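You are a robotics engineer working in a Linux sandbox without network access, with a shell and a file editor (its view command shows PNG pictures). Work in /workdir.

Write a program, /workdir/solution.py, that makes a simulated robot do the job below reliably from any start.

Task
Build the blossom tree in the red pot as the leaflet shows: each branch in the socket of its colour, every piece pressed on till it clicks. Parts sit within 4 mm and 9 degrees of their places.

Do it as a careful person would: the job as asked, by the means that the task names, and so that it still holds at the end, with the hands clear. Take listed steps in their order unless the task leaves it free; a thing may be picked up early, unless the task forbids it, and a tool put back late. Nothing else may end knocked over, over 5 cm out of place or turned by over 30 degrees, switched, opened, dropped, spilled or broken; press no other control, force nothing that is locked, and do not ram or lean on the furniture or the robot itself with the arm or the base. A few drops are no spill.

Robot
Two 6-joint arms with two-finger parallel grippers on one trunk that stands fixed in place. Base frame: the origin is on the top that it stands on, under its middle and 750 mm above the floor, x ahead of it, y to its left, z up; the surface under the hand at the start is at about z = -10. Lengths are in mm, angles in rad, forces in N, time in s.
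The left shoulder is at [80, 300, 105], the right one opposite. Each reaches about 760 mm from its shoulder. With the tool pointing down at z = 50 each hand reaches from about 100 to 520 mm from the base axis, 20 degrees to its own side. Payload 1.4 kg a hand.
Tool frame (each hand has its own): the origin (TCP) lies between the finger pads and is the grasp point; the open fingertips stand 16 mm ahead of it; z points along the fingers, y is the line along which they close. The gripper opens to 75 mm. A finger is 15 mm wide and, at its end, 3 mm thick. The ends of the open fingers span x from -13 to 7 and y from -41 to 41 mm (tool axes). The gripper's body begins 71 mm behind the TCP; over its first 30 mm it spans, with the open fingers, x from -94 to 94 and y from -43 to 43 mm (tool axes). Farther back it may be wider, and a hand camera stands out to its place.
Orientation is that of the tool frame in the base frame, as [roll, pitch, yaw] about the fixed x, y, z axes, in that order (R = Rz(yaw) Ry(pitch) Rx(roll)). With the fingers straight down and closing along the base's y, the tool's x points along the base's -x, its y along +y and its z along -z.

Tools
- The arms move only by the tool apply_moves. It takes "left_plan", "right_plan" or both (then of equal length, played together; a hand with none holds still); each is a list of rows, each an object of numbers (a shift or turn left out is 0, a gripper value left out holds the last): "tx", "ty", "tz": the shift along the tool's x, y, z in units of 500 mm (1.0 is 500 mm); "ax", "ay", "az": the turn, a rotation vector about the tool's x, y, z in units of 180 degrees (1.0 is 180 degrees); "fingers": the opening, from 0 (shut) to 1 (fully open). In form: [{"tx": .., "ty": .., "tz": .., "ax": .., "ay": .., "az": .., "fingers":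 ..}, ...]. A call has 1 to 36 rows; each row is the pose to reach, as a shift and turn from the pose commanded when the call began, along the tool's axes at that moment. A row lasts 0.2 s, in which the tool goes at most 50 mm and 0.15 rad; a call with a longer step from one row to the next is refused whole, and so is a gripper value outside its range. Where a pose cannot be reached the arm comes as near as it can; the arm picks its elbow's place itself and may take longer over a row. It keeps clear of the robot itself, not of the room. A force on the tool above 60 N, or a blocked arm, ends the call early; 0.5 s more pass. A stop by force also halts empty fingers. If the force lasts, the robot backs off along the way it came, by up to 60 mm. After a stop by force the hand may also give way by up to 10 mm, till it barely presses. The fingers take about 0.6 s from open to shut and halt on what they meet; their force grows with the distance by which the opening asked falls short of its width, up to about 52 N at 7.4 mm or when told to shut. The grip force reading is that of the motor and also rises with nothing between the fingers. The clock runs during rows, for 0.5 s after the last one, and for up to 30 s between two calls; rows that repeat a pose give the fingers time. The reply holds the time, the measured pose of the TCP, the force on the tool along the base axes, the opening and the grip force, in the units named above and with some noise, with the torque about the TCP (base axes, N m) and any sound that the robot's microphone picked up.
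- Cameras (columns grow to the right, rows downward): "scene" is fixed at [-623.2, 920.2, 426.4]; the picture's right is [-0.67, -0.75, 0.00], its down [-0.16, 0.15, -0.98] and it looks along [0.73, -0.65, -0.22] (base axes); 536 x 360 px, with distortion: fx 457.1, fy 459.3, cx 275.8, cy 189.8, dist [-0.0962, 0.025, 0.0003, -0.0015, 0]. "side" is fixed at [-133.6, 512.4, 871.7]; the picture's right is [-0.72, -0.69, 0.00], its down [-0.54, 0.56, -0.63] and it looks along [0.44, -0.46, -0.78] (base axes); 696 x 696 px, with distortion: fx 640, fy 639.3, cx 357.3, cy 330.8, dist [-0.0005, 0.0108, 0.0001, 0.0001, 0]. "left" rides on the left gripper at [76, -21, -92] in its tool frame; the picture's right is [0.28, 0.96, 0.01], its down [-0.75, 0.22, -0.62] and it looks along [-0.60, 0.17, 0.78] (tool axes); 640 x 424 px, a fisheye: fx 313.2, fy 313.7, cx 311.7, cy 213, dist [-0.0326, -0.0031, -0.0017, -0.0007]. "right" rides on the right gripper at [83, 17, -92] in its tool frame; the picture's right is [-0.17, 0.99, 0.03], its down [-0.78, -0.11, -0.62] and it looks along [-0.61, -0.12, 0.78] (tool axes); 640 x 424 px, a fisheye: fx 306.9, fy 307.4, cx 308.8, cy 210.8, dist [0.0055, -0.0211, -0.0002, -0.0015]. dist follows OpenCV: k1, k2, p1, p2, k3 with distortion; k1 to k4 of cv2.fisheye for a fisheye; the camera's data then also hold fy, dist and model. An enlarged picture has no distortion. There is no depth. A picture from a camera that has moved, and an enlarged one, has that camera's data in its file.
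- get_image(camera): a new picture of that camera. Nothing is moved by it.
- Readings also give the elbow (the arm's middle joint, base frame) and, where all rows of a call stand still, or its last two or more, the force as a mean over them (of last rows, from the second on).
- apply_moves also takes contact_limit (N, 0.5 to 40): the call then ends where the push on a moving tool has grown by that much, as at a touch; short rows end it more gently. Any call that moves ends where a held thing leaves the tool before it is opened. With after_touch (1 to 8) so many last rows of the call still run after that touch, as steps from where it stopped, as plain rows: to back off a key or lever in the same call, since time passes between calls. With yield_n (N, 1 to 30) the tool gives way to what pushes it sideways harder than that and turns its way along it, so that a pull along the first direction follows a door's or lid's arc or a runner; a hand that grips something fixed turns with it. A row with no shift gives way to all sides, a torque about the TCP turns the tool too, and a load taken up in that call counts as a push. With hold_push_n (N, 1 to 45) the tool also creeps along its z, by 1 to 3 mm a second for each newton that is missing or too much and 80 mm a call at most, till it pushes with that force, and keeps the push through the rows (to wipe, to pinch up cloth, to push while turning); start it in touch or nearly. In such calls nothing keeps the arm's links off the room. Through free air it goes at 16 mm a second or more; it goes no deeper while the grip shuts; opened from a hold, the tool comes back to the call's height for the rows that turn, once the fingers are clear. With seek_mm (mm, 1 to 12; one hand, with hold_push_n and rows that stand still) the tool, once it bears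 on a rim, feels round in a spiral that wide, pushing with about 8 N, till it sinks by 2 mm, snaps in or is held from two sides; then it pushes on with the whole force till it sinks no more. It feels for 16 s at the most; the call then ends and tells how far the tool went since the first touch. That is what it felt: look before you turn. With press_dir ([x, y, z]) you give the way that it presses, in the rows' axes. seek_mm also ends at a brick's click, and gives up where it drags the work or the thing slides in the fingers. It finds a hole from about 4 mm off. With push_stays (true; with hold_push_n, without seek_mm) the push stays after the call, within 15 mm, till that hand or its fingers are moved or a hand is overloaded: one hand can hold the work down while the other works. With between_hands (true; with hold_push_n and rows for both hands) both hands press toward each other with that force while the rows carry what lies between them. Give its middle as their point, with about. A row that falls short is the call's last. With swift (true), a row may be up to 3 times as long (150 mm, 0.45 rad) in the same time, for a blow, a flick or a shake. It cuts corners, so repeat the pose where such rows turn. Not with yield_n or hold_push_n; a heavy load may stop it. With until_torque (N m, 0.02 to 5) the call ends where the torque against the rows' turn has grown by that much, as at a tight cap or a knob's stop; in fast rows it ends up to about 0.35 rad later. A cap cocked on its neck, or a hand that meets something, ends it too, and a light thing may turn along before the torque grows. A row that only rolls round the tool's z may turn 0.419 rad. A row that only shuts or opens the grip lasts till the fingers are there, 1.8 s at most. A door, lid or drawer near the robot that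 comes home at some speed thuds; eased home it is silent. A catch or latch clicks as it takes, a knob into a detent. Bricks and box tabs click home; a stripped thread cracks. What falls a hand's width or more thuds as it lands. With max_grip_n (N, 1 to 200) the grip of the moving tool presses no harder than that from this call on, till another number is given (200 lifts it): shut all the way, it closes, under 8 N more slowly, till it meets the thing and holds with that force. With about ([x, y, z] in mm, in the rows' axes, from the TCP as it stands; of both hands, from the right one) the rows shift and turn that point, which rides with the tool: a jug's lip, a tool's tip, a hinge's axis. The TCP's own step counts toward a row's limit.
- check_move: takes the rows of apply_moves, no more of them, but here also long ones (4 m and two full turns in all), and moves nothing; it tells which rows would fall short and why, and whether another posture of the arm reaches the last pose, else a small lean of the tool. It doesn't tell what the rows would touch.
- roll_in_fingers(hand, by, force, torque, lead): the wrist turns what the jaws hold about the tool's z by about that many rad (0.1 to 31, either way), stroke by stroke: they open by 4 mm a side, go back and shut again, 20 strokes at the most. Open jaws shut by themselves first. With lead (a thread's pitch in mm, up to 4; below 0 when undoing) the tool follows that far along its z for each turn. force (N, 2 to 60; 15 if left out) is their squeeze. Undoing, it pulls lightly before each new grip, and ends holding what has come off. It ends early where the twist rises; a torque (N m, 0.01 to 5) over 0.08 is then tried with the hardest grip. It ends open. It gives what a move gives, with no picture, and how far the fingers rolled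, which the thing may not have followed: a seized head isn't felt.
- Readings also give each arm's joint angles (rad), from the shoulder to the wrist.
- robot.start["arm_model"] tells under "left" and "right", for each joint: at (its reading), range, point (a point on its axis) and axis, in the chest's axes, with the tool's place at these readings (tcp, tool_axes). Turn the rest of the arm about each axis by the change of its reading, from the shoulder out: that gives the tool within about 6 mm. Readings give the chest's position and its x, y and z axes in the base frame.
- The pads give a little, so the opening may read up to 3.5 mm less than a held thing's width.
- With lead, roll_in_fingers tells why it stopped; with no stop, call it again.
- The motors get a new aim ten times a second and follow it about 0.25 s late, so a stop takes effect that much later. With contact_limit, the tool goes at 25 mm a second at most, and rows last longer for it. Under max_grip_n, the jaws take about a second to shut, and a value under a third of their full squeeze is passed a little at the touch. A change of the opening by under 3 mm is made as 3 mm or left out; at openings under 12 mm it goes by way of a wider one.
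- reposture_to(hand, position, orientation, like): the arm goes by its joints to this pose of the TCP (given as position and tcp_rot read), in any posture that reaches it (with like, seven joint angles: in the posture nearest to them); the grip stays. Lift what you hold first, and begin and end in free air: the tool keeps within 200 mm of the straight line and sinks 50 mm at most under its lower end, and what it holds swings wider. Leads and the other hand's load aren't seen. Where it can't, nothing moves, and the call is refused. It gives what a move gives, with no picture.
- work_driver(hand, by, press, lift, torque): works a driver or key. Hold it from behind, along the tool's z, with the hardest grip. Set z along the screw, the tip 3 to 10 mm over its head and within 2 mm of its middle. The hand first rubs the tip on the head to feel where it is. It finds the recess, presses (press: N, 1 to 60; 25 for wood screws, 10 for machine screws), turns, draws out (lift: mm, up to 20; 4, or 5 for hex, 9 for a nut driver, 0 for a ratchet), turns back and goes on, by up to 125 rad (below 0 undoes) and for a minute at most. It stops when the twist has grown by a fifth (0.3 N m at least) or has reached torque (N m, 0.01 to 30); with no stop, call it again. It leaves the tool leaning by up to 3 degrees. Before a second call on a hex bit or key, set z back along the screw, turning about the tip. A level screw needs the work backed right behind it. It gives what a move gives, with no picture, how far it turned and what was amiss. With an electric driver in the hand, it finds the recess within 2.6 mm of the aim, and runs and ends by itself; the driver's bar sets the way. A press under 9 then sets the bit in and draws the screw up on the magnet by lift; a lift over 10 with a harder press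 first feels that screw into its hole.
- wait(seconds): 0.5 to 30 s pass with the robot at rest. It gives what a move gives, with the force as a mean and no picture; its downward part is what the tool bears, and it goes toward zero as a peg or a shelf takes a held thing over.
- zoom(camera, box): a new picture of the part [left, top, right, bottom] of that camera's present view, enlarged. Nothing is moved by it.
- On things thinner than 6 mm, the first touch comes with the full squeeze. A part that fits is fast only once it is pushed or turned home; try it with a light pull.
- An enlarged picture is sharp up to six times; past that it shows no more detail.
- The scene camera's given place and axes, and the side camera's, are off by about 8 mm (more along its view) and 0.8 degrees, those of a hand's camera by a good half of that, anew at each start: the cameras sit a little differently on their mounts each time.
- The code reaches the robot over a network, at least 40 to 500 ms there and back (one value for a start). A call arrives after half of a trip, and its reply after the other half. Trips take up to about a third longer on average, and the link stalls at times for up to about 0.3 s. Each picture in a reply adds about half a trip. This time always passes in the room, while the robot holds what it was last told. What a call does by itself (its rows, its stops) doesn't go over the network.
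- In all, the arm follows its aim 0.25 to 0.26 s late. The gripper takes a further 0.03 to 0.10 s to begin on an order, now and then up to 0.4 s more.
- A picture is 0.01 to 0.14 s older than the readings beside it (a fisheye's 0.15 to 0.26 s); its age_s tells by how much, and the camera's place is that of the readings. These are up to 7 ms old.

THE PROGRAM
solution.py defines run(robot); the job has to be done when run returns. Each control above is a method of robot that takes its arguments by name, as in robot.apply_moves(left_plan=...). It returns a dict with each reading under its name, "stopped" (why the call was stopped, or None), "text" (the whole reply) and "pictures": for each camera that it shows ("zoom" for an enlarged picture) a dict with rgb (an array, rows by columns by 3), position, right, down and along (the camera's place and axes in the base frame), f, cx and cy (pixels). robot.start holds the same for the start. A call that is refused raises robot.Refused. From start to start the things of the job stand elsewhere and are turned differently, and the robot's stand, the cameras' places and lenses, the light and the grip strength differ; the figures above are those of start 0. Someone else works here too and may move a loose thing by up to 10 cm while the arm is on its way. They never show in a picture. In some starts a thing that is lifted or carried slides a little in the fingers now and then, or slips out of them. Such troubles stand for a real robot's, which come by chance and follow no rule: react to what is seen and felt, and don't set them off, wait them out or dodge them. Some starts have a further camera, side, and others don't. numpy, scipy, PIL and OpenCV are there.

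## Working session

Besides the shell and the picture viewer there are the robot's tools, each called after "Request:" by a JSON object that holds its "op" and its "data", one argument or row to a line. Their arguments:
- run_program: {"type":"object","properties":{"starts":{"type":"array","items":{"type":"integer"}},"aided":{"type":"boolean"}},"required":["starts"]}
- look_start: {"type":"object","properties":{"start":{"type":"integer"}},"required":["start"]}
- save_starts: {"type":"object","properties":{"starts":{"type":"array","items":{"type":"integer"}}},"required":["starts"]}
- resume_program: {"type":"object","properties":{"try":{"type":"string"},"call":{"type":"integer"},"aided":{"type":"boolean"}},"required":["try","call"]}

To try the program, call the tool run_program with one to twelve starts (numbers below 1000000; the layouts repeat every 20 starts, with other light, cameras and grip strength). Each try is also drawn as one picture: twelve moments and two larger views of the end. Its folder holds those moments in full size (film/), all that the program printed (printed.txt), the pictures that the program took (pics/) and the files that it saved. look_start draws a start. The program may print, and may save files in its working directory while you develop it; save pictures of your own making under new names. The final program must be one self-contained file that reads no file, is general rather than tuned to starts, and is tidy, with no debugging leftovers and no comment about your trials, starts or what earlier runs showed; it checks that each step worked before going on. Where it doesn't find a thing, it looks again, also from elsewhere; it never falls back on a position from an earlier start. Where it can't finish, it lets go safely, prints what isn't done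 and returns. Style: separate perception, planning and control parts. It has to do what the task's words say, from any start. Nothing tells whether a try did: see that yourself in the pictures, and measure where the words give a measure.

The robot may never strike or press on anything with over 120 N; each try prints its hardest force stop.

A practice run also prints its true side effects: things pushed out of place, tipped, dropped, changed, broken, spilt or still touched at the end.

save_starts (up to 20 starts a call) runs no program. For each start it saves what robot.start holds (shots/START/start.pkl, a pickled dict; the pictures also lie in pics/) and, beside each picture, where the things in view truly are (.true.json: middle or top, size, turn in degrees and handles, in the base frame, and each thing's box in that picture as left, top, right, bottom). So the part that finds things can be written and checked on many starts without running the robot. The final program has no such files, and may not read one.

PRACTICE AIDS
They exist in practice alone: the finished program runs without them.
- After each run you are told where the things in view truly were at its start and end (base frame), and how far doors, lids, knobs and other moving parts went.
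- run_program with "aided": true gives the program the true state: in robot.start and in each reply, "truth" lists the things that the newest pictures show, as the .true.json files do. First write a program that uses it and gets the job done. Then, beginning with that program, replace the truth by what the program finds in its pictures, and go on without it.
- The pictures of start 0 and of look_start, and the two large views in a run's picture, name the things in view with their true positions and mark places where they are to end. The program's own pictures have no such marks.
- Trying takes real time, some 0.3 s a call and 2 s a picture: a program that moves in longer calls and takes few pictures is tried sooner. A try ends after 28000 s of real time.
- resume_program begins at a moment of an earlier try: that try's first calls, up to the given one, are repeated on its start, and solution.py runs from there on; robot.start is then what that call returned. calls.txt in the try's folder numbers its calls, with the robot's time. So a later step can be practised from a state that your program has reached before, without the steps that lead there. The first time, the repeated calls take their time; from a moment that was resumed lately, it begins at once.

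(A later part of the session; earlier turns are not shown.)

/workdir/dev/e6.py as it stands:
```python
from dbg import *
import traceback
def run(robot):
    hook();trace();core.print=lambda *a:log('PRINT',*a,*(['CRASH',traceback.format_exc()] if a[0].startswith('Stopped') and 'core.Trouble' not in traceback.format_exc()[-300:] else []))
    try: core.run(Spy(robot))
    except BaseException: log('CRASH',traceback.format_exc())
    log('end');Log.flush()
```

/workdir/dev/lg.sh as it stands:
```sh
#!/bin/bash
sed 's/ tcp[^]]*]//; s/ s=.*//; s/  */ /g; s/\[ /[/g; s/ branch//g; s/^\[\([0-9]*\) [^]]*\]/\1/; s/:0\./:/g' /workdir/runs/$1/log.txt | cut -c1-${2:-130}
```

```bash
cd /workdir; cat src/50_control.py; grep -n "^def \|^class " src/30_perception.py; ls runs | tail -30
```

```text
# ======================================================================================
# Control: moving the soft arms, gripping, pressing and taking pictures
# ======================================================================================


class Trouble(Exception):
    """A step did not work out; it may be tried again."""


class BadGrip(Trouble):
    """A thing has to be gripped anew."""


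class Cramped(Trouble):
    """There is no room for the fingers round a thing."""


def frame_of(axes, at):
    return pose(Rotation.from_matrix(np.array(axes, float).T).as_matrix(), at)


def camera_frame(data):
    return frame_of([data["right"], data["down"], data["along"]], data["position"])


def rows_needed(start, end):
    step = inverse(start) @ end
    return max(norm(step[:3, 3]) / 40, norm(turn_vector(step)) / 0.13)


class Hand:
    """Drives one arm by joint aims, which it sends as tool poses."""

    def __init__(self, robot, belief, side):
        self.robot, self.side, self.reply = robot, side, robot.start
        self.belief, self.emptied = belief, False
        self.from_base = pose(at=-SHOULDERS[side])
        self.lens = robot.get_image(camera=side)["pictures"][side]
        self.mount = inverse(self.measured()) @ self.from_base @ camera_frame(self.lens)
        self.aim = joints_for(self.measured())
        self.arm = Arm(belief, side, self.mount, self.aim)
        belief.arms.append(self.arm)
        self.swing = self.aim[0]  # of the first link, beyond the backlash
        self.drag, self.bias = np.zeros((2, 6))  # the way that friction acts; the rest of the lag
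        self.friction = JOINT_FRICTION

    def call(self, control, **arguments):
        """Uses one of the robot's controls, and listens for a click meanwhile."""
        reply = getattr(self.robot, control)(**arguments)
        self.belief.clicks += bool(re.search("snap|click", str(reply.get("heard"))))
        return reply

    def value(self, name):
        return np.array(self.reply[f"{self.side}_{name}"], float)

    def measured(self):
        rotation = Rotation.from_euler("xyz", self.value("tcp_rot")).as_matrix()
        return self.from_base @ pose(rotation, self.value("position"))

    def reading_of(self, tool):
        joints = joints_for(tool)
        self.swing = np.clip(self.swing, joints[0] - SWING_BACKLASH, joints[0] + SWING_BACKLASH)
        return np.r_[self.swing, joints[1:]]

    def sync(self):
        self.arm.read(self.reading_of(self.measured()), float(self.value("opening")))

    def play(self, aims, opening=None, **options):
        """Runs through joint aims, one for each row."""
        steps = [self.aim]
        for aim in aims:
            if not np.isfinite(aim).all():
                raise Trouble("a pose is out of reach")
            count = int(rows_needed(tool_pose(steps[-1]), tool_pose(aim)) / 1.1) + 1
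            steps += list(np.linspace(steps[-1], aim, count + 1)[1:])
        for begin in range(1, len(steps), 36):
            self.send(np.array(steps[begin:begin + 36]), opening, options)

    def rows(self, aims):
        steps = inverse(tool_pose(self.aim)) @ tool_pose(aims)
        return [dict(zip(("tx", "ty", "tz", "ax", "ay", "az"), map(float, row)))
                for row in np.c_[steps[:, :3, 3] / 500, turn_vector(steps) / np.pi]]

    def can_aim_at(self, joints):
        rows = self.rows(np.linspace(self.aim, self.arm.reading_for(joints), 4)[1:])
        return "row 3" not in self.call("check_move", **{f"{self.side}_plan": rows})["text"]

    def apply(self, aims, opening=None, **options):
        rows = self.rows(aims)
        if opening is not None:
            rows[0]["fingers"] = float(np.clip(opening / FULL_OPENING, 0, 1))
        try:
            self.reply = self.call("apply_moves", **{f"{self.side}_plan": rows}, **options)
        except self.robot.Refused as refusal:
            raise Trouble(f"a move was refused: {refusal}") from None
        self.aim = aims[-1]
        self.emptied |= "left the tool" in str(self.reply["stopped"])
        self.sync()

    def send(self, aims, opening, options):
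        self.apply(aims, opening, **options)
        stopped = self.reply["stopped"]
        short = "".join(str(text) for key, text in self.reply.items() if "out of reach" in key)
        if not stopped and not short:
            return
        if not self.take_aim_anew() and not stopped:
            # The arm still aims near the row that fell short, and may be pressing on something.
            self.aim = aims[int(re.findall(r"\d+", f"{short} 0")[0]) - 1]
            self.apply(np.linspace(self.aim, joints_for(self.measured()), 8)[1:])
            self.take_aim_anew()
        if stopped or rows_needed(self.measured(), tool_pose(aims[-1])) > 0.6:
            raise Trouble(stopped or "the arm fell short")

    def take_aim_anew(self):
        """Makes the commanded pose a known one again, after a move that did not run as told."""
        self.aim = joints_for(self.measured())
        try:
            self.reply = self.call("reposture_to", hand=self.side,
                                   position=self.value("position").tolist(),
                                   orientation=self.value("tcp_rot").tolist())
        except self.robot.Refused:
            return False
        self.sync()
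        return True

    def follow(self, path, opening=None, pace=1.0):
        """Goes along true joint postures and slows down at each of them."""
        corners, aims = [self.aim] + [self.arm.reading_for(joints) for joints in path[1:]], []
        for start, end in zip(corners, corners[1:]):
            tools = tool_pose(np.linspace(start, end, 9))
            length = sum(rows_needed(a, b) for a, b in zip(tools, tools[1:])) / pace
            count = np.arange(int(1.1 * length) + 3)
            speeds = np.minimum(np.minimum(count, count[::-1]) + 1, 3)
            aims += list(start + np.outer(np.cumsum(speeds) / speeds.sum(), end - start))
        self.play(aims + 2 * aims[-1:], opening)
        self.drag = np.clip(self.drag + (corners[-1] - corners[-2]) / JOINT_FRICTION, -1, 1)
        lag = self.aim - self.arm.reading - self.drag * self.friction
        self.bias = 0.4 * self.bias + 0.6 * lag

    def creep(self, tools, opening=None, free=True):
        """Goes through true tool poses, aiming past each by the lag that friction causes.

        It stops short of the joints' limits.  A move that ends in free air also teaches the lag.
        """
        arm, aims, last = self.arm, [], self.arm.reading
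        for joints in arm.joints_for(tools):
            if arm.room(joints) < min(0.02, arm.room(arm.joints())):
                break
            wanted = arm.reading_for(joints)
            self.drag = np.clip(self.drag + np.nan_to_num(wanted - last) / (0.12 * DEG), -1, 1)
            aims.append(wanted + self.bias + self.drag * self.friction)
            last = wanted
        self.play(aims + aims[-1:], opening)
        if free:
            lag = last - arm.reading
            lag /= max(1, norm(lag) / (0.7 * DEG))
            self.bias, self.friction = self.bias + 0.3 * lag, self.friction + 0.04 * lag * self.drag

    def line(self, goal, step=6.0, **options):
        """Goes straight to a true tool pose, by a step for each row and slower at the end."""
        start = self.arm.pose()
        count = int(40 * rows_needed(start, goal) / step + 0.5) + 1
        self.creep(between(start, goal, 1 - np.linspace(1, 0, count + 1)[1:] ** 1.5), **options)

    def feel_down(self, start, goal, radius, pivot, wobble=0.0):
        """Sinks from one tool pose to another in a widening spiral, wobbling about a point."""
        shares = np.linspace(0, 1, 28)
        spiral = (0.2 + 0.8 * shares[:, None]) * np.tile(ring(7), (4, 1))
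        stirs = pose(turn(wobble * spiral), pivot + radius * spiral) @ pose(at=-pivot)
        self.creep(np.array([*(stirs @ between(start, goal, shares)), goal]), free=False)

    def settle(self, goal, point, within=0.8):
        """Homes in on a true tool pose, till a point of the tool is plumb with its place."""
        for _ in range(4):
            miss = carry(goal, point) - carry(self.arm.pose(), point)
            if norm(miss[:2]) < within and abs(miss[2]) < 2:
                break
            self.line(goal)

    def grip(self, opening, force=200):
        self.emptied = False
        self.play([self.aim], opening, max_grip_n=force)

    def holds(self):
        return self.arm.opening > 3 and not self.emptied

    def press(self, point, forces, give, stir):
        """Pushes down at a point, harder and harder till there is a click.

        The push leans round in a narrow cone, which frees a peg that jams in its socket.  It ends
        early where the work yields by more than a given way under one of the forces.
        """
        arm, rest, last, clicks = self.arm, self.aim, 0.0, self.belief.clicks
        per_newton = np.array([strain(arm, arm.joints(), point, axis) for axis in (X, Y, Z)])
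        cone = stir * np.sin(np.linspace(0, np.pi, 12))[:, None] * np.tile(ring(6), (2, 1)) - Z
        for force in forces:
            pushes = np.vstack([np.outer(np.linspace(last, force, 4)[1:], -Z), force * cone])
            before, allowed, last = arm.pose(), give if last else 8.0, force
            self.play(rest + pushes @ per_newton)
            if self.belief.clicks > clicks or norm((arm.pose() - before)[:3, 3]) > allowed:
                break
        if last:
            self.play(rest + np.outer(np.linspace(last, 0, 7)[1:], -Z) @ per_newton)

    @contextmanager
    def bearing_on(self, point, force):
        """Keeps a steady push down at a point meanwhile."""
        past = strain(self.arm, self.arm.joints(), point, -force * Z)
        ramp = self.aim + np.outer(np.linspace(0, 1, 9), past)
        self.play(ramp[1:])
        try:
            yield
        finally:
            self.play(ramp[-2::-1])

    def picture(self, target, size):
        """An enlarged picture of a ball around a target."""
        height, width = np.shape(self.lens["rgb"])[:2]
        seen = carry(inverse(self.arm.camera()), target)
        angle = np.arctan2(norm(seen[:2]), seen[2])
        middle = [self.lens["cx"], self.lens["cy"]] + self.lens["f"] * angle * unit(seen[:2])
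        half = np.full(2, np.clip(self.lens["f"] * size / 2 / norm(seen), 50, 0.45 * height))
        middle = np.clip(middle, half, [width, height] - half)
        corners = [float(v) for v in np.r_[middle - half, middle + half]]
        data = self.call("zoom", camera=self.side, box=corners)["pictures"]["zoom"]
        reading = self.reading_of(self.from_base @ camera_frame(data) @ inverse(self.mount))
        return Picture(data, self.arm, reading, self.arm.opening)

    def wide_picture(self):
        return self.picture(carry(self.arm.pose(), 200 * Z), 1000.0)
7:class Belief:
67:class Arm:
133:class Thing:
217:class Picture:
235:def grey_gains(rgb):
245:def sample(image, pixels):
250:def likeness(rgb, look):
260:def contrast(change):
265:def edge_score(slope, inner, outer):
270:class Outline:
285:def paint(belief, picture):
310:def behind_fingers(belief, picture, points):
317:def outlines(belief, picture, owners, spacing=4.0):
354:def colour_share(belief, picture, thing, material):
363:def find_edges(picture, outline, reach):
381:def find_shift(picture, outline, reach):
408:def relative_rows(belief, owner, camera_motion):
416:def outline_rows(picture, outline):
425:def evidence(outline, rows, misses, weights):
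439:def align(belief, picture, owners):
479:def observe(belief, picture, owners):
492:def locate(belief, picture, thing, guesses, reach_mm, companions=()):
512:def fit_mount(belief, pictures):
526:class Views:
550:def flat_grid(area, cell, margin=0.0):
555:def sweep(belief, pictures, shape, height, area, yaws, sizes=(1.0,), cell=2.0, count=3):
585:def hunt(belief, pictures, shape, area, room, rng, cell=4.0, count=6):
619:def disc_mean(image, radius, at=(0, 0)):
625:def flower_scores(rgb, per_mm):
639:def spot_flowers(belief, pictures, area, cell=2.0, count=14):
060_start363
060_start384
060_start405
060_start426
060_start447
060_start468
060_start489
060_start510
060_start531
061_start489
062_start552
062_start573
062_start614
062_start635
062_start656
062_start677
062_start718
062_start739
062_start760
062_start781
062_start802
062_start823
063_start1
063_start10
063_start13
063_start15
063_start19
063_start4
063_start677
063_start8
```

```bash
cd /workdir/dev; cat e8.py | head -120; cat inject.json; cat ed.py; cat dbg.py; cat ev.sh; cat sm.sh
```

```text
from dbg import *
import e6,re,json
def run(robot):
    n=re.findall(r'start(\d+)',os.getcwd()+' '+os.path.realpath('.'))
    log('cwd',os.getcwd())
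    plan=json.load(open('/workdir/dev/inject.json'));key=str(n[0]) if n else None
    if not n:
        for k in plan:
            s=pickle.load(open(f'/workdir/shots/{k}/start.pkl','rb'))
            if abs(s['pictures']['left']['f']-robot.start['pictures']['left']['f'])<1e-6: key=k
    if key in plan:
        k,share=plan[key];st={'armed':False,'done':False};br,fo,bu=Fitter.bring,Hand.follow,Builder.build
        def bring(s,h,p):
            st['armed']=h if not st['done'] and 19-len(st['b'].todo)==k else None
            return br(s,h,p)
        def follow(s,path,*a,**kw):
            if st['armed'] is s:
                st['armed']=None;st['done']=True;path=np.array(path);d=np.r_[0,np.cumsum(norm(np.diff(path,axis=0),axis=1))];t=share*d[-1]
                mid=np.array([np.interp(t,d,path[:,i]) for i in range(6)]);fo(s,[*path[d<t],mid]);log('INJECT',p6(s.arm.pose()))
                s.play([s.aim],45);s.play([s.aim]*3);s.emptied=True;raise Trouble('the held thing left the tool (injected)')
            return fo(s,path,*a,**kw)
        def build(s):
            st['b']=s
            for _ in range(k+1): s.mount(s.todo[0]);s.todo.pop(0)
        Fitter.bring,Hand.follow,Builder.build=bring,follow,build
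    else:
        def build(s): s.mount(s.todo[0]);s.todo.pop(0)
        Builder.build=build
    e6.run(robot)
{"1":[0,0.15],"4":[0,0.4],"8":[0,0.25],"13":[0,0.7],"15":[0,0.1],"10":[0,0.55],"19":[0,0.3]}
def sub(f,a,b):
    import glob
    f=glob.glob(f'/workdir/src/{f}*')[0] if f[0].isdigit() else f
    s=open(f).read();assert s.count(a)==1,(f,a,s.count(a));open(f,'w').write(s.replace(a,b,1))
def swap(f,start,end,new):
    import glob
    f=glob.glob(f'/workdir/src/{f}*')[0] if f[0].isdigit() else f
    s=open(f).read();assert s.count(start)==1,(start,s.count(start));i=s.index(start);j=s.index(end,i+len(start)) if end else len(s);open(f,'w').write(s[:i]+new+s[j:])
from core import *
import core,pickle,time,os
np.set_printoptions(precision=2,suppress=True,linewidth=170)
def draw(belief,pic,owners=None,size=533,text='',crop=False):
    owners=owners or belief.things+belief.arms
    os_=outlines(belief,pic,owners);tc=inverse(pic.arm.camera())
    for o in os_: o.place(pic,tc)
    x0=np.zeros(2);sd=pic.size.max()
    if crop and os_:
        u=np.vstack([o.pixels for o in os_]);lo,hi=u.min(0)-15,u.max(0)+15;sd=(hi-lo).max();x0=(lo+hi)/2-sd/2
    k=size/sd;im=cv2.warpAffine(pic.rgb[...,::-1],np.array([[k,0,-k*x0[0]],[0,k,-k*x0[1]]]),(size,size),flags=cv2.INTER_LINEAR)
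    im=(255*(np.clip(im,0,255)/255)**.75).astype(np.uint8)
    for o in os_:
        r,s=find_edges(pic,o,max(2.5,.5*o.per_mm))
        for u,a,b in zip(o.pixels,r,s):
            cv2.circle(im,tuple(int(v) for v in np.round((u-x0)*k*16)),13,(255,255,0) if b>.08 and abs(a)<max(1.2,.3*o.per_mm) else (255,0,255),-1,cv2.LINE_AA,4)
    im=np.ascontiguousarray(im[::-1,::-1])
    cv2.putText(im,text,(4,14),0,.45,(0,0,0),3);cv2.putText(im,text,(4,14),0,.45,(255,255,255),1)
    return im
def sheet(ims,name='a',cols=3):
    ims=list(ims);ims+=[ims[0]*0]*(-len(ims)%cols)
    cv2.imwrite(f'/workdir/view/{name}.png',np.vstack([np.hstack(ims[i:i+cols]) for i in range(0,len(ims),cols)]))
def p6(T): return np.r_[T[:3,3],Rotation.from_matrix(T[:3,:3]).as_euler('xyz',degrees=True)]
def nm(o): return getattr(o,'name',None) or o.side
def sh(s): return ' '.join(f'{nm(o)}:{v:.2f}' for o,v in s.items())
def armstr(a): return f'{a.side} off{a.offset/DEG} sag{a.sag/DEG} base{p6(a.base)}'
class Log:
    f=None;n=0;calls=0;t0=time.time();depth=0;time=0
def log(*a):
    if Log.f is None: Log.f=open('log.txt','w')
    print(f'[{Log.calls} {Log.time:.0f}s {time.time()-Log.t0:.0f}]',*a,file=Log.f,flush=True)
class Spy:
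    def __init__(s,r): s.r=r;s.start=r.start;s.Refused=r.Refused
    def __getattr__(s,k):
        if k.startswith('__') or k=='r': raise AttributeError(k)
        def f(**kw):
            Log.calls+=1;r=getattr(s.r,k)(**kw);Log.time=r.get('time',Log.time)
            x={k:v for k,v in r.items() if not k.startswith(('left_','right_','chest','truth','text','time','pictures','left joints','right joints')) and v}
            if x and k=='apply_moves': log('REPLY',x)
            if r.get('truth'): Log.truth=r['truth']
            return r
        return f
    def __getstate__(s): return {}
def hook(job=None):
    """log every picture once, with the belief as it stands when the next robot call is made"""
    ob,lo,pi,se=core.observe,core.locate,Hand.picture,Hand.send;pend=[]
    def flush():
        for p in pend:
            B=p.arm.belief
            if hasattr(p,'txt'): cv2.imwrite(f'ov_{p.n:04d}.jpg',draw(B,p,size=640,text=f'{p.n} {p.arm.side} {p.txt}'))
        pend.clear()
    def observe(B,p,o):
        s=ob(B,p,o)
        if not Log.depth: p.txt=sh(s);log('see',p.n,p.arm.side,p.txt,'| miss' if not s else '','s=%.4f'%B.scale)
        return s
    def locate(B,p,t,*a,**k):
        Log.depth+=1;s=lo(B,p,t,*a,**k);Log.depth-=1;p.txt=f'loc {t.name}:{s:.2f}';log('locate',p.n,p.arm.side,p.txt);return s
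    def picture(s,*a,**k):
        flush();p=pi(s,*a,**k);p.n=Log.calls;pend.append(p);p.txt=''
        if getattr(Log,'keep',1):
            rgb=p.rgb;p.rgb=None;pickle.dump(p,open(f'pic_{p.n:04d}.pkl','wb'));p.rgb=rgb
        return p
    def send(s,*a,**k): flush();return se(s,*a,**k)
    core.observe=observe;core.locate=locate;Hand.picture=picture;Hand.send=send;Log.flush=flush;log('start')
def loadpic(run,n):
    import glob
    d=glob.glob(f'/workdir/runs/{run}')[0];p=pickle.load(open(f'{d}/pic_{n:04d}.pkl','rb'))
    p.rgb=cv2.GaussianBlur((cv2.imread(sorted(glob.glob(f'{d}/pics/*_zoom.png'),key=lambda f:int(f.split('/')[-1].split('_')[0]))[sorted(glob.glob(f'{d}/pic_*.pkl')).index(f'{d}/pic_{n:04d}.pkl')-len(glob.glob(f'{d}/pic_*.pkl'))])[...,::-1]*p.arm.gains).astype(np.float32),(0,0),.8);return p
def save(name,**st):
    Log.flush();pickle.dump(st,open(f'ck_{name}.pkl','wb'));log('CHECKPOINT',name,Log.calls)
def load(run,name,robot):
    st=pickle.load(open(f'/workdir/runs/{run}/ck_{name}.pkl','rb'));sp=Spy(robot)
    for h in st['crew'].hands: h.robot=sp;h.reply=robot.start;h.__dict__.setdefault('swing',h.arm.reading[0]);h.__dict__.setdefault('drag',np.zeros(6));h.__dict__.setdefault('bias',np.zeros(6));h.__dict__.setdefault('friction',JOINT_FRICTION)
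    return st
def rep(h): return f"{h.side} F{h.value('contact_force')} op{h.value('opening')} g{h.value('gripper_force')} tcp{p6(h.arm.pose())}"
def picns(r): return sorted(int(f[-8:-4]) for f in __import__('glob').glob(f'/workdir/runs/{r}/pic_*.pkl'))
class NoRobot: start={};Refused=Exception
def trace():
    import functools
    def wrap(cls,name,post=None):
        f=getattr(cls,name)
        @functools.wraps(f)
        def g(s,*a,**k):
            for x in a:
                if isinstance(x,Part): Log.part=x
            try: r=f(s,*a,**k)
            except Trouble as t: log('TROUBLE in',name,t);raise
            if post: log(name,post(s,a,k,r))
            return r
        setattr(cls,name,g)
    def off():
        p=getattr(Log,'part',None)
        if p is None or p.thing is None: return ''
        o=p6(p.offset());return f'off{o.round(1)}' if norm(o[:3])<40 else ''
    def st(h): return f"{h.side[0]} F{h.value('contact_force').round().astype(int)} op{h.value('opening')} g{h.value('gripper_force'):.0f} {off()}"
    wrap(Hand,'line',lambda s,a,k,r:f'e{(s.arm.pose()-a[0])[:3,3].round(1)} {st(s)}')
    wrap(Hand,'feel_down',lambda s,a,k,r:st(s))
    wrap(Hand,'grip',lambda s,a,k,r:st(s))
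    pl=Hand.play
    def play(s,aims,*a,**k):
        pl(s,aims,*a,**k)
        if __import__('sys')._getframe(1).f_code.co_name=='press': log(' push',s.value('contact_force').round(),s.value('opening'),off(),'tip',(carry(s.arm.pose(),FINGERTIP)-Log.tip).round(1),(turn_vector(s.arm.pose()@inverse(Log.T))/DEG).round(1),'oth',s.reply[('left' if s.side=='right' else 'right')+'_contact_force'][2])
    pr=Hand.press
    def press(s,p,f,*a,**k):
        Log.T=s.arm.pose();Log.tip=carry(s.arm.pose(),FINGERTIP)
        if f: log('press',s.side[0],p6(s.arm.pose()).round(),'d',(p-Log.tip).round(1),a,'st',strain(s.arm,s.arm.joints(),p,-f[-1]*Z))
        return pr(s,p,f,*a,**k)
    Hand.press=press
    Hand.play=play
    wrap(Chooser,'turn_seat',lambda s,a,k,r:f'{a[0].side} {r:.2f}')
    wrap(Chooser,'ease',lambda s,a,k,r:f'{r:.2f}')
    wrap(Fitter,'choose_press',lambda s,a,k,r:f'{r[0][-1]} {r[1].side} {r[3] and r[3].name}')
    wrap(Builder,'turn_tree',lambda s,a,k,r:p6(s.pot.pose()))
    wrap(Chooser,'best_flower',lambda s,a,k,r:f'{r[2] and r[2].side} {r[0]:.2g} {r[1] and r[1].centre().round()}');wrap(Survey,'find_fallen',lambda s,a,k,r:p6(a[0].pose()));wrap(Fitter,'see',lambda s,a,k,r:f'{r} {p6(a[1].thing.pose()).round()} lean {lean_of(a[1].thing.pose())/DEG:.0f}')
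    wrap(Survey,'find_flowers',lambda s,a,k,r:f'{sum(f.is_loose() for f in a[0])}/{len(a[0])}')
    wrap(Fitter,'watch',lambda s,a,k,r:off())
    pp=core.plan_path
    def plan_path(sp,a,b,gap,*r):
        t=time.time();p=pp(sp,a,b,gap,*r)
        if not p or gap<30: log('path',sp.arm.side,gap,p and len(p),'%.1fs'%(time.time()-t),*((sp.clearance([a,b]),a,b) if not p and gap<20 else ()))
        return p
    core.plan_path=plan_path
    ta=Hand.take_aim_anew
    def anew(s): log('ANEW aim',s.aim,'at',s.arm.reading);return ta(s)
    Hand.take_aim_anew=anew
    fc=Crew.face
    def face(s,*a,**k):
        r=fc(s,*a,**k)
        if not r: log('NOFACE')
        return r
    Crew.face=face
    for n in ('pick','bring','insert','release','push_home'): wrap(Fitter,n,lambda s,a,k,r:f'DONE {off()} clicked={Log.part.clicked()} local{p6(Log.part.thing.local).round(1)}')
    for n in ('advance','recover'): wrap(Builder,n)
    mo=Builder.mount
    def mount(s,part):
        if part.holder is None: log('RELAY',p6(part.seat()),part.rest);return mo(s,part)
        save(str(19-len(s.todo)),b=s,crew=s.crew);log('PART',19-len(s.todo),part.name);return mo(s,part)
    Builder.mount=mount
def world(n):
    old=n in (21,22,23,24,28,29,34,38)
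    st=load(f'{"019" if old else "025"}_start{n}','wood',NoRobot);B=st['crew'].belief
    if old: B.fixtures.pop();st['fl']=[]
    st['trunk'].shape=trunk_shape()
    for c in st['br']: st['br'][c].shape=branch_shape(c)
    return st
def seat_it(p): s=p.seat();p.thing.holder=p.holder;p.thing.local=inverse(p.holder.pose())@s
def at_pic(run,n=None):
    n=n or picns(run)[-1];B=pickle.load(open(f'/workdir/runs/{run}/pic_{n:04d}.pkl','rb')).arm.belief
    class H: pass
    crew=Crew.__new__(Crew);crew.belief=B;crew.hands=[H(),H()];crew.left,crew.right=crew.hands;crew.rng=np.random.default_rng(0)
    for h,a in zip(crew.hands,B.arms): h.arm=a;h.side=a.side
    return crew,Chooser(crew),{t.name:t for t in B.things}
#!/bin/bash
# ev.sh RUN from to [width]: condensed log
./lg.sh $1 400 | awk -v a=$2 -v b=$3 '$1>=a && $1<=b' | grep -v "TROUBLE in \(advance\|line\|pick\|insert\|bring\|recover\)\|REPLY {'stopped\|CHECKPOINT\|${5:-zzzz}" | sed 's/; the commanded pose is now the measured one//; s/clicked=//; s/blossom/bl/g; s/ on the / /' | cut -c1-${4:-120}
#!/bin/bash
# summary of a run's logs
for d in /workdir/runs/$1_start*; do echo "== $(basename $d) $(grep -c PART $d/log.txt) parts $(tail -1 $d/log.txt | cut -c1-30)"; grep "PRINT\|CRASH\|ANEW\|Error" $d/log.txt | grep -v "Not done\|Stopped" | sed 's/PRINT//; s/ branch//g; s/^\[\([0-9]*\) [^]]*\]/\1/' | cut -c1-${2:-140} | head -${3:-6}; done
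```

```bash
cd /workdir/dev; cat ../runs/062_start677/printed.txt | cut -c1-160; ls ../runs/062_start677 | head; ./ev.sh 063_start13 90 330 130 'see \|locate\|path' | head -110
```

```text
trunk: stopped in row 4 (left hand): the held thing left the tool; the commanded pose is now the measured one
trunk: there is no way to set the trunk down anew
trunk: stopped in row 6 (left hand): the held thing left the tool; the commanded pose is now the measured one
trunk: the trunk does not go on
trunk: the trunk does not go on
trunk: the trunk does not go on
trunk: the trunk does not go on
trunk: the trunk does not go on
trunk: the trunk does not go on
trunk: the trunk could not be fitted
trunk: the trunk cannot be placed as it is held
trunk: the trunk does not go on
trunk: the trunk does not go on
trunk: the trunk does not go on
trunk: the trunk does not go on
trunk: the trunk does not go on
trunk: the trunk did not stay as it was put
trunk: there is too little room to grip the trunk
trunk: there is too little room to grip the trunk
trunk: the trunk could not be fitted
trunk: stopped in row 15 (right hand): the arm was blocked; the commanded pose is now the measured one
Stopped: the trunk could not be fitted.
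Not done: trunk, blue branch, red branch, green branch, white branch, sprig on the red branch (right), blossom on the red branch (left), blossom on the red bran
calls.txt
film
film.png
pics
printed.txt
solution.py
90 pick DONE False local[26.9 -0.1 94.8 -163.7 0.1 89.1]
90 turn_seat left 0.69
91 INJECT [302.74 113.69 298.43 150.39 23.93 75.45]
92 REPLY {'heard': 'thud'}
93 PRINT trunk: the held thing left the tool (injected)
111 find_fallen [428.15 56.11 14.54 -8.93 69.22 -116.08]
111 RELAY [377.6 172.19 19.54 -0.01 -0.12 5.41] None
114 line e[1.2 -1.5 1.5] l F[0 0 1] op30.7 g0 
116 line e[0.5 -0.6 -0.8] l F[2 -1 0] op30.7 g0 
117 grip l F[1 -2 0] op10.0 g50 
118 line e[-0.6 -0.1 -5.1] l F[-1 2 -1] op10.0 g51 
119 pick DONE False local[91.2 45.4 29.7 126.9 -70.9 -90.3]
119 turn_seat left 0.81
120 ANEW aim [-0.77 -0.4 1.06 -0.19 1.12 -1.04] at [-0.96 0.73 -0.7 1.04 0.22 -0.08]
121 PRINT trunk: stopped in row 6 (left hand): the held thing left the tool
139 find_fallen [401.99 1.8 16.95 -64.79 28.06 -153.88]
143 line e[2. 1.1 0.8] r F[0 0 1] op30.3 g0 
145 line e[1.5 0.9 2.1] r F[0 0 1] op30.3 g0 
146 line e[1.2 0.7 1.8] r F[0 0 1] op30.3 g0 
147 line e[1.3 0.8 1.7] r F[0 0 0] op30.3 g0 
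148 line e[1.3 0.8 1.7] r F[0 0 1] op30.3 g0 
149 line e[0.5 0.2 0.7] r F[0 0 0] op30.3 g0 
150 grip r F[4 2 0] op14.4 g51 
151 line e[-4.1 -1.7 -4.6] r F[-1 -1 -2] op14.4 g50 
152 pick DONE False local[68.9 12.1 49.8 120. -5. -83.3]
152 turn_seat right 0.92
153 bring DONE off[1.4 -1.8 29.6 -0.4 -0.1 -0.2] False local[68.9 12.1 49.8 120. -5. -83.3]
154 watch off[9. -5.1 29.7 -2.5 -5. 1.9]
155 line e[-0.2 0.2 1.5] r F[1 2 1] op14.4 g51 off[0.4 0.2 24.4 -0. -0.4 0.3]
156 watch off[0.4 0.1 24.4 0. -0.5 0.1]
157 line e[0.3 0.7 1.4] r F[0 2 0] op14.4 g50 off[1.1 0.7 23.3 0. -0.5 0.1]
158 line e[0.2 0.6 1.2] r F[-1 -1 0] op14.4 g51 off[0.8 0.7 23.1 0. -0.4 0.1]
159 line e[0.2 0.6 1.2] r F[-1 0 1] op14.4 g50 off[0.8 0.7 23.1 0. -0.4 0.1]
160 line e[-0.2 0.3 1.2] r F[1 0 2] op14.4 g51 off[-0.4 0.9 23.1 0.4 0.2 0.1]
161 feel_down r F[-1 0 0] op14.4 g51 off[0.2 1. 11.9 0.3 -0.1 0.4]
162 line e[-0.1 2. 4.9] r F[3 2 2] op14.4 g51 off[0.3 2.8 5.5 0.5 -0.2 0.4]
163 feel_down r F[-2 -2 0] op14.4 g51 off[0.2 1.5 5.3 1.1 -0.4 0.6]
164 line e[0.2 1. -3.9] r F[0 0 -2] op14.4 g51 off[0.1 1.4 19. 0.3 0.1 0.5]
165 watch off[0.1 1.5 19.4 0.4 -0. 0.2]
166 line e[-0.5 0.9 -1.4] r F[1 1 -1] op14.4 g51 off[-0.2 1.3 20.5 0.2 -0.2 0.2]
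167 line e[-0.5 1. -1.3] r F[0 1 -2] op14.4 g52 off[-0.2 1.4 20.6 0.2 -0.2 0.3]
168 line e[-0.4 0.9 1. ] r F[0 0 -2] op14.4 g51 off[-0.2 1.1 22.8 0.1 -0.1 0.2]
169 line e[-0.5 0.9 0.8] r F[1 3 0] op14.4 g51 off[-0.3 1.1 22.7 0.1 -0.1 0.3]
170 feel_down r F[-2 -2 -1] op14.4 g51 off[-0.2 1.4 14.5 0.3 0.1 -0.2]
171 line e[0.3 1.7 5. ] r F[1 1 2] op14.4 g51 off[0.7 2.5 5.6 0.6 -0.2 -0.1]
172 feel_down r F[-2 -1 0] op14.4 g51 off[0.2 1.9 5.2 0.6 -0. 0.2]
173 line e[0.4 0.1 0.1] r F[0 1 -2] op14.4 g51 off[0.7 0.6 23. 0.4 -0.2 0. ]
174 watch off[0.4 0.8 23.2 0.5 -0.2 -0. ]
175 line e[0.3 0.2 0.7] r F[-1 -1 -1] op14.4 g51 off[0.5 0.6 22.6 0.3 -0.1 -0. ]
176 feel_down r F[-1 -2 -1] op14.4 g51 off[0.2 1. 15.7 0.2 -0.1 0.1]
176 PRINT trunk: the trunk does not go on
177 line e[-1.4 -2.4 -3.8] r F[0 0 -2] op14.4 g51 off[-2.5 -2.7 36.5 -0.8 0.8 -0.3]
177 turn_seat right 0.92
178 bring DONE off[1.3 0. 31.6 -0.2 -0.3 -0. ] False local[71.8 4.4 47.6 118.2 -4.1 -88.7]
179 watch off[1.3 0.4 31.7 -0.1 -0.4 -0.2]
180 line e[-1.1 0.5 1.1] r F[0 1 0] op14.4 g51 off[-1. 0.8 23.9 0.1 -0.1 0.3]
181 watch off[-1.1 1.2 24. 0.2 -0.1 0.2]
182 line e[-0.4 0.3 0.4] r F[-2 -1 0] op14.4 g51 off[-0.4 0.5 22.3 0.1 -0. 0.3]
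183 feel_down r F[-1 0 0] op14.4 g51 off[-0.6 1.9 12.9 0.5 0.1 0.3]
184 line e[-0.1 1.2 4.9] r F[0 1 2] op14.4 g51 off[0.4 2.3 5.5 0.7 -0.2 0.2]
185 feel_down r F[-2 -2 0] op14.4 g51 off[0.1 1.3 5.5 0.7 -0.2 0.3]
186 line e[0.5 0.3 0.1] r F[0 1 -3] op14.4 g51 off[0.6 0.7 23. 0.3 -0.1 0.2]
187 watch off[0.7 1. 23.1 0.4 -0.1 0.1]
188 line e[0. 1.1 1. ] r F[-1 1 -1] op14.4 g51 off[0.4 1.3 22.9 0.2 -0.2 0.1]
189 line e[-0.1 0.8 -0.5] r F[-3 -2 -3] op14.4 g51 off[0.2 1.2 21.4 0.2 -0.2 0. ]
190 line e[-0.2 0.7 0.4] r F[-1 1 -1] op14.4 g51 off[0.2 1. 22.3 0.2 -0.2 0.1]
191 line e[0.1 0.4 0.3] r F[0 2 -2] op14.4 g51 off[0.4 0.7 22.1 0.2 -0.2 0.1]
192 feel_down r F[-2 -1 -1] op14.4 g51 off[1. 1.2 14.3 0.3 -0.1 -0.2]
193 line e[0.1 1.2 4.8] r F[0 1 2] op14.4 g51 off[0.7 2.1 5.4 0.6 -0.3 0.1]
194 feel_down r F[-3 -3 -1] op14.4 g50 off[0.1 1.1 5.4 0.4 -0.1 0.2]
195 line e[0.7 0.7 -0.7] r F[-1 0 -1] op14.4 g51 off[0.3 0.8 22.1 0.1 0.2 0.1]
196 watch off[0.8 1. 22.3 0.2 0.2 0.1]
197 line e[1.5 0.4 0.5] r F[3 2 -1] op14.4 g51 off[1.4 0.5 22.4 0.1 0.1 -0. ]
198 line e[-0.1 0.8 0.8] r F[3 3 -1] op14.4 g51 off[0.5 1.1 22.7 0.1 -0.3 0. ]
199 line e[-0.8 0.4 1.1] r F[0 0 -1] op14.4 g51 off[-0.4 0.5 22.9 0. -0.3 0.2]
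200 feel_down r F[0 1 0] op14.4 g51 off[-0.8 1.5 15. 0.3 -0.1 0.2]
201 line e[-0.2 0.5 4.6] r F[0 0 2] op14.4 g51 off[0.5 1.1 5.1 0.4 -0.4 -0.1]
202 feel_down r F[-3 -2 0] op14.4 g51 off[0.1 1.6 5. 0.7 -0.3 0.2]
202 PRINT trunk: the trunk does not go on
203 line e[-1.8 -2.9 -3.6] r F[0 0 -2] op14.4 g51 off[-3.7 -2.3 26.1 -0. 0.9 0.3]
204 line e[-0.7 -2.9 -3.5] r F[0 1 -2] op14.4 g50 
204 turn_seat right 0.92
205 bring DONE off[0.4 -1.2 31. -0.2 -0.2 0.3] False local[71.8 4.4 47.6 118.3 -4. -88.7]
206 watch off[1. -1.1 31.3 -0.3 -0.3 0.1]
207 line e[0.5 -0. 0.8] r F[1 1 1] op14.4 g51 off[1.1 0.3 23.7 0.2 -0.4 0.1]
208 watch off[1. 0.5 23.8 0.4 -0.4 0. ]
209 line e[0.1 -0.1 1.7] r F[-1 0 -1] op14.4 g51 off[0.4 0.3 23.6 0.2 -0.2 -0. ]
210 feel_down r F[0 -2 -1] op14.4 g50 off[0.5 1. 12.5 0.2 -0.1 -0.1]
211 line e[0.7 1.4 5. ] r F[1 1 2] op14.4 g51 off[1.3 2.2 5.6 0.6 -0.3 0. ]
212 feel_down r F[-4 -3 0] op14.4 g52 off[0.5 2.4 5.2 0.7 -0.2 0.1]
213 line e[0.2 1.1 -0.3] r F[0 -1 -3] op14.4 g51 off[0.2 1.2 22.6 0.1 0. 0. ]
214 watch off[0.3 1.4 22.7 0.2 0. -0.1]
215 line e[-0.1 0.3 1.3] r F[1 1 0] op14.4 g51 off[0.2 0.5 23.2 0.1 -0.1 -0.1]
216 feel_down r F[-2 -2 0] op14.4 g51 off[0. 1.4 14.2 0.2 -0.1 0.3]
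217 line e[-0. 1.3 5.1] r F[1 2 2] op14.4 g51 off[0.8 2.3 5.7 0.7 -0.5 0.3]
218 feel_down r F[-2 -1 2] op14.4 g51 off[0.3 2. 5.7 1. -0.6 0.2]
219 line e[-0. 0.7 -1.7] r F[-1 0 -2] op14.4 g51 off[0.1 1.1 21.2 0.3 -0.1 0.3]
220 watch off[0.5 1. 21.4 0.3 -0.1 0.1]
221 line e[0.4 0.4 -0.7] r F[1 0 -1] op14.4 g51 off[0.6 0.7 21.1 0.2 -0.1 0.1]
222 feel_down r F[-2 -2 0] op14.4 g51 off[0.9 1. 14. 0.1 -0.2 0.3]
223 line e[0.3 2.4 4.8] r F[2 0 3] op14.4 g51 off[0.8 2.8 5.4 0.3 -0.2 0.1]
224 feel_down r F[-3 -2 1] op14.4 g51 off[-0.2 1.7 5.5 0.6 -0.4 0. ]
224 PRINT trunk: the trunk does not go on
225 line e[-2.1 -1.7 -1. ] r F[0 0 -2] op14.4 g51 off[-3.1 -0.6 29.2 -0. 0.1 0.2]
226 line e[-0.4 -0.4 -1.9] r F[-1 1 -2] op14.4 g50 
226 turn_seat right 0.92
227 bring DONE off[-1.1 -4. 25.4 -0.8 0.4 0.4] False local[72.1 4.4 47.1 117.9 -3.9 -88.6]
228 watch off[-0.9 -3.8 25.4 -0.9 0.3 0.4]
229 line e[1.1 1.1 0.9] r F[1 2 0] op14.4 g50 off[1.7 1.3 23.7 0.2 -0.3 -0.2]
230 watch off[1.7 1.7 23.9 0.3 -0.2 -0.1]
```

```bash
cd /workdir; sed -n 1,216p src/30_perception.py; sed -n 524,618p src/30_perception.py
```

```text
# ======================================================================================
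# Perception: one Kalman filter holds the errors of both arms and the poses of all things.
# It is fed by the outlines of the things in the pictures of the hands' cameras.
# ======================================================================================


class Belief:
    """What is known of the arms and the things, with the covariance of its errors."""

    def __init__(self):
        self.cov = np.zeros((0, 0))
        self.scale, self.scale_index = 1.0, self.reserve([0.05]).start
        self.table, self.table_index = -5.0, self.reserve([6.0]).start
        self.arms, self.things, self.fixtures = [], [], []
        self.pegs = np.zeros((0, 3))  # on which the flowers stand at first
        self.clicks = 0  # how many have been heard

    def reserve(self, spreads):
        old = len(self.cov)
        self.cov = np.pad(self.cov, (0, len(spreads)))
        self.cov[old:, old:] = np.diag(np.square(spreads))
        return slice(old, len(self.cov))

    def loosen(self, index, spreads):
        self.cov[index, index] += np.diag(np.square(spreads))

    def fade(self, index, share):
        self.cov[index] *= share
        self.cov[:, index] *= share

    def nudge(self, step):
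        self.scale += step[self.scale_index]
        self.table += step[self.table_index]
        for item in self.arms + self.things:
            item.nudge(step)

    def loose_near(self, point, radius):
        return [thing for thing in self.things
                if thing.is_loose() and norm((thing.centre() - point)[:2]) < radius]

    def snapshot(self):
        items = [(item, dict(vars(item))) for item in self.arms + self.things]
        return [(self, dict(vars(self), cov=self.cov.copy()))] + items

    def restore(self, snapshot):
        for item, state in snapshot:
            vars(item).update(state)
        self.cov = self.cov.copy()

    @contextmanager
    def imagining(self):
        """Whatever is changed in the belief meanwhile is undone afterwards."""
        before = self.snapshot()
        try:
            yield
        finally:
            self.restore(before)

    def solve(self, rows, weight, pull, taken):
        """One step of an iterated update; gives the whole correction and the new covariance."""
        spread = self.cov @ rows.T
        gain = spread @ np.linalg.inv(np.eye(len(rows)) + weight @ rows @ spread)
        cov = self.cov - gain @ weight @ spread.T
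        return gain @ (pull + weight @ rows @ taken), (cov + cov.T) / 2


class Arm:
    """Where an arm and its camera truly are, given what its motors read."""

    SLACK = 0.09 * DEG

    def __init__(self, belief, side, mount, reading):
        self.belief, self.side, self.reading = belief, side, reading
        self.base, self.mount, self.opening = pose(at=SHOULDERS[side]), mount, FULL_OPENING
        self.offset, self.slack, self.gains = np.zeros(6), np.zeros(6), np.ones(3)
        self.sag = np.array([0, 0.08, 0.1, 0.35, 0.5, 0.5]) * DEG
        self.base_index = belief.reserve([10, 10, 10, DEG, DEG, DEG])
        self.mount_index = belief.reserve([3, 3, 7, 0.5 * DEG, 0.5 * DEG, 0.5 * DEG])
        self.offset_index = belief.reserve(np.array([1, 1, 1, 4, 3, 5]) * DEG)
        self.sag_index = belief.reserve(np.array([0, 0.06, 0.08, 0.3, 0.4, 0.4]) * DEG)
        self.slack_index = belief.reserve(np.full(6, self.SLACK))
        self.load = weight_torques(reading)

    def read(self, reading, opening):
        """Takes in new motor readings; the unexplained part of the error fades with motion."""
        share = np.exp(-norm(reading - self.reading) / 0.3 - 0.03)
        self.belief.fade(self.slack_index, share)
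        self.belief.loosen(self.slack_index, np.full(6, self.SLACK * np.sqrt(1 - share**2)))
        self.slack = self.slack * share
        self.reading, self.opening, self.load = reading, opening, weight_torques(reading)

    def nudge(self, step):
        self.base = self.base @ small_pose(step[self.base_index])
        self.mount = self.mount @ small_pose(step[self.mount_index])
        self.offset = self.offset + step[self.offset_index]
        self.sag = self.sag + step[self.sag_index]
        self.slack = self.slack + step[self.slack_index]

    def joints(self):
        return self.reading + self.offset + self.sag * self.load + self.slack

    def reading_for(self, joints):
        rough = joints - self.offset - self.slack
        return rough - self.sag * weight_torques(rough)

    def joints_for(self, tool):
        return joints_for(inverse(self.base) @ tool)

    def room(self, joints):
        return joint_room(joints - self.offset)

    def pose(self):
        return self.base @ tool_pose(self.joints())

    def camera(self):
        return self.pose() @ self.mount

    def motion(self):
        """How the tool moves with each error of the belief."""
        out = np.zeros((6, len(self.belief.cov)))
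        twists = adjoint(self.base) @ joint_twists(self.joints())
        out[:, self.base_index] = adjoint(self.base)
        out[:, self.offset_index] = out[:, self.slack_index] = twists
        out[:, self.sag_index] = twists * self.load
        return out

    def camera_motion(self):
        out = self.motion()
        out[:, self.mount_index] = adjoint(self.camera())
        return out


class Thing:
    """A part whose pose is kept relative to its holder: the room (None), an arm or a part."""

    NOWHERE = pose(at=-500 * X)  # where it is out of the way till it is found

    def __init__(self, belief, name, shape):
        self.belief, self.name, self.shape = belief, name, shape
        self.holder, self.local, self.index = None, self.NOWHERE, belief.reserve(np.zeros(6))
        self.turn_known, self.taken_from = False, []
        belief.things.append(self)

    def nudge(self, step):
        self.local = self.local @ small_pose(step[self.index])

    def pose(self):
        return self.local if self.holder is None else self.holder.pose() @ self.local

    def point(self, nominal):
        return carry(self.pose(), self.belief.scale * np.asarray(nominal, float))

    def centre(self):
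        return self.point(self.shape.centre)

    def doubt(self):
        """How uncertain its place is against its holder, or against the hand that knows it best."""
        movers = [self.holder] if self.holder else self.belief.arms
        rows = [(adjoint(inverse(self.pose())) @ (self.motion() - m.motion()))[:3] for m in movers]
        return min(np.sqrt(np.diag(row @ self.belief.cov @ row.T).max()) for row in rows)

    def root(self):
        return self.holder.root() if isinstance(self.holder, Thing) else self

    def motion(self):
        size = (6, len(self.belief.cov))
        out = np.zeros(size) if self.holder is None else self.holder.motion()
        out[:, self.index] = adjoint(self.pose())
        return out

    def put(self, holder, local, spreads):
        self.holder, self.local = holder, local
        self.belief.fade(self.index, 0)
        self.belief.loosen(self.index, spreads)

    def forget(self):
        self.put(None, self.NOWHERE, np.zeros(6))

    def is_loose(self):
        return self.holder is None and norm(self.local - self.NOWHERE) > 100

    def balls(self):
        return self.belief.scale * self.shape.balls

    def stand(self, frame, height, shift=4.0, spin=4 * DEG):
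        """Sets it upright at a nominal height over the table."""
        belief, up, self.turn_known = self.belief, self.index.start + 2, False
        frame = raised(frame, belief.table + belief.scale * height - frame[2, 3])
        self.put(None, frame, [shift, shift, 0.5, 0.3 * DEG, 0.3 * DEG, spin])
        link = np.eye(len(belief.cov))
        link[up, belief.table_index], link[up, belief.scale_index] = 1, height
        belief.cov = link @ belief.cov @ link.T

    def hand_to(self, holder):
        """Changes the holder and keeps the pose."""
        frame, motion = self.pose(), self.motion()
        self.holder, self.local = holder, frame
        if holder is not None:
            self.local, motion = inverse(holder.pose()) @ frame, motion - holder.motion()
        link = np.eye(len(self.belief.cov))
        link[self.index] = adjoint(inverse(frame)) @ motion
        self.belief.cov = link @ self.belief.cov @ link.T

    def move_to(self, local):
        """Takes another pose in its holder, as uncertain in the holder's axes as before."""
        link = np.eye(len(self.belief.cov))
        link[self.index, self.index] = adjoint(pose(local[:3, :3].T @ self.local[:3, :3]))
        self.local, self.belief.cov = local, link @ self.belief.cov @ link.T

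    def loosen(self, shift, spin, frame=None):
        """Allows for an unknown small motion, in the axes of a frame (else its own)."""
        link = np.eye(6) if frame is None else adjoint(inverse(self.pose()) @ frame)
        link = link * np.r_[np.broadcast_to(shift, 3), np.broadcast_to(spin, 3)]
        self.belief.cov[self.index, self.index] += link @ link.T




class Views:
    """Pictures from several places, which tell how much points in the room look like a material."""

    def __init__(self, belief, pictures):
        self.views = []
        for picture in pictures:
            with belief.imagining():
                picture.arm.read(picture.reading, picture.opening)
                numbers, solids = paint(belief, picture)
                clear = np.float32([isinstance(s[1], Thing) for s in solids] + [True])[numbers]
                clear[[0, -1]] = clear[:, [0, -1]] = 0
                self.views.append((picture, inverse(picture.arm.camera()), clear))

    def likeness(self, material, grid, distrust):
        """Points that few pictures show count the less, the greater the distrust."""
        total, seen = 0, distrust
        for picture, to_camera, clear in self.views:
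            pixels = picture.project(carry(to_camera, grid))
            shown = sample(clear, pixels)
            total = total + shown * likeness(sample(picture.rgb, pixels), HUES[material]) ** 2
            seen = seen + shown
        return total / seen


def flat_grid(area, cell, margin=0.0):
    xs, ys = (np.arange(low - margin, high + margin, cell) for low, high in area)
    return np.stack(np.meshgrid(xs, ys, 0.0, indexing="ij"), -1)[:, :, 0]


def sweep(belief, pictures, shape, height, area, yaws, sizes=(1.0,), cell=2.0, count=3):
    """Searches an area of the table for an upright shape; gives the likeliest poses."""
    points = np.array([point for point, _, _ in shape.probes])
    margin = int(norm(points[:, :2], axis=1).max() * belief.scale * max(sizes) / cell) + 2
    grid = flat_grid(area, cell, margin * cell) + (belief.table + belief.scale * height) * Z
    views = Views(belief, pictures)

    @cache
    def layer(material, z):
        return cv2.GaussianBlur(views.likeness(material, grid + z * Z, 0.3), (0, 0), 0.7)

    places, found = grid[margin:-margin, margin:-margin], []
    rows, columns = places.shape[:2]
    best, best_yaw = np.full((rows, columns), -np.inf), np.zeros((rows, columns))
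    for yaw in yaws:
        for size in sizes:
            score = np.zeros((rows, columns), np.float32)
            placed = belief.scale * size * points @ about(Z, yaw).T
            for (x, y, z), (_, material, weight) in zip(placed, shape.probes):
                i, j = margin + round(x / cell), margin + round(y / cell)
                score += weight * layer(material, 3 * round(z / 3))[i:i + rows, j:j + columns]
            best_yaw[score > best] = yaw
            best = np.maximum(best, score)
    for _ in range(count):
        peak = np.unravel_index(best.argmax(), best.shape)
        found.append(upright(places[peak], best_yaw[peak]))
        best[norm(places - places[peak], axis=2) < 22] = -np.inf
    return found


def hunt(belief, pictures, shape, area, room, rng, cell=4.0, count=6):
    """Searches the vacant room over an area for wood in any pose; gives the likeliest poses."""
    points, materials, weights = map(np.array, zip(*shape.probes))
    points, middle = belief.scale * points, pose(at=belief.scale * shape.centre)
    views, heights = Views(belief, pictures), belief.table + np.arange(0, 180, cell)
    grid = flat_grid(area, cell) + heights[:, None, None, None] * Z
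    free = np.array([room(level.reshape(-1, 3)) > 2 for level in grid]).reshape(grid.shape[:3])
    clouds = {material: free * [views.likeness(material, level, 1.0) ** 2 for level in grid]
              for material in set(materials)}

    def rate(frames, blur):
        cells = np.moveaxis((carry(frames, points) - grid[0, 0, 0]) / cell, -1, 0)[[2, 0, 1]]
        total = 0
        for material, cloud in clouds.items():
            own = materials == material
            shown = map_coordinates(gaussian_filter(cloud, blur), cells[..., own], order=1)
            total = total + np.sqrt(shown) @ weights[own]
        return total

    chances, seeds = clouds["bark"].ravel().astype(float) ** 3, 100_000
    frames = (pose(Rotation.random(seeds, rng).as_matrix(),
                   rng.choice(grid.reshape(-1, 3), seeds, p=chances / chances.sum()))
              @ pose(at=-rng.choice(points[(materials == "bark") & (weights > 0)], seeds)))
    frames = frames[np.argsort(-rate(frames, 1.5))[:500]]
    for stride in np.geomspace(1.5, 0.15, 14):
        steps = np.vstack([np.zeros(6), stride * rng.normal(0, [3, 3, 3, 0.1, 0.1, 0.1], (40, 6))])
        trials = frames[:, None] @ middle @ small_pose(steps) @ inverse(middle)
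        scores = rate(trials, stride)
        frames = trials[np.arange(len(frames)), scores.argmax(1)][np.argsort(-scores.max(1))]
    placed = carry(frames, points).reshape(len(frames), -1)
    repeated = np.tril(cdist(placed, placed) < 12 * np.sqrt(len(points)), -1).any(1)
    return frames[~repeated][:count]
```

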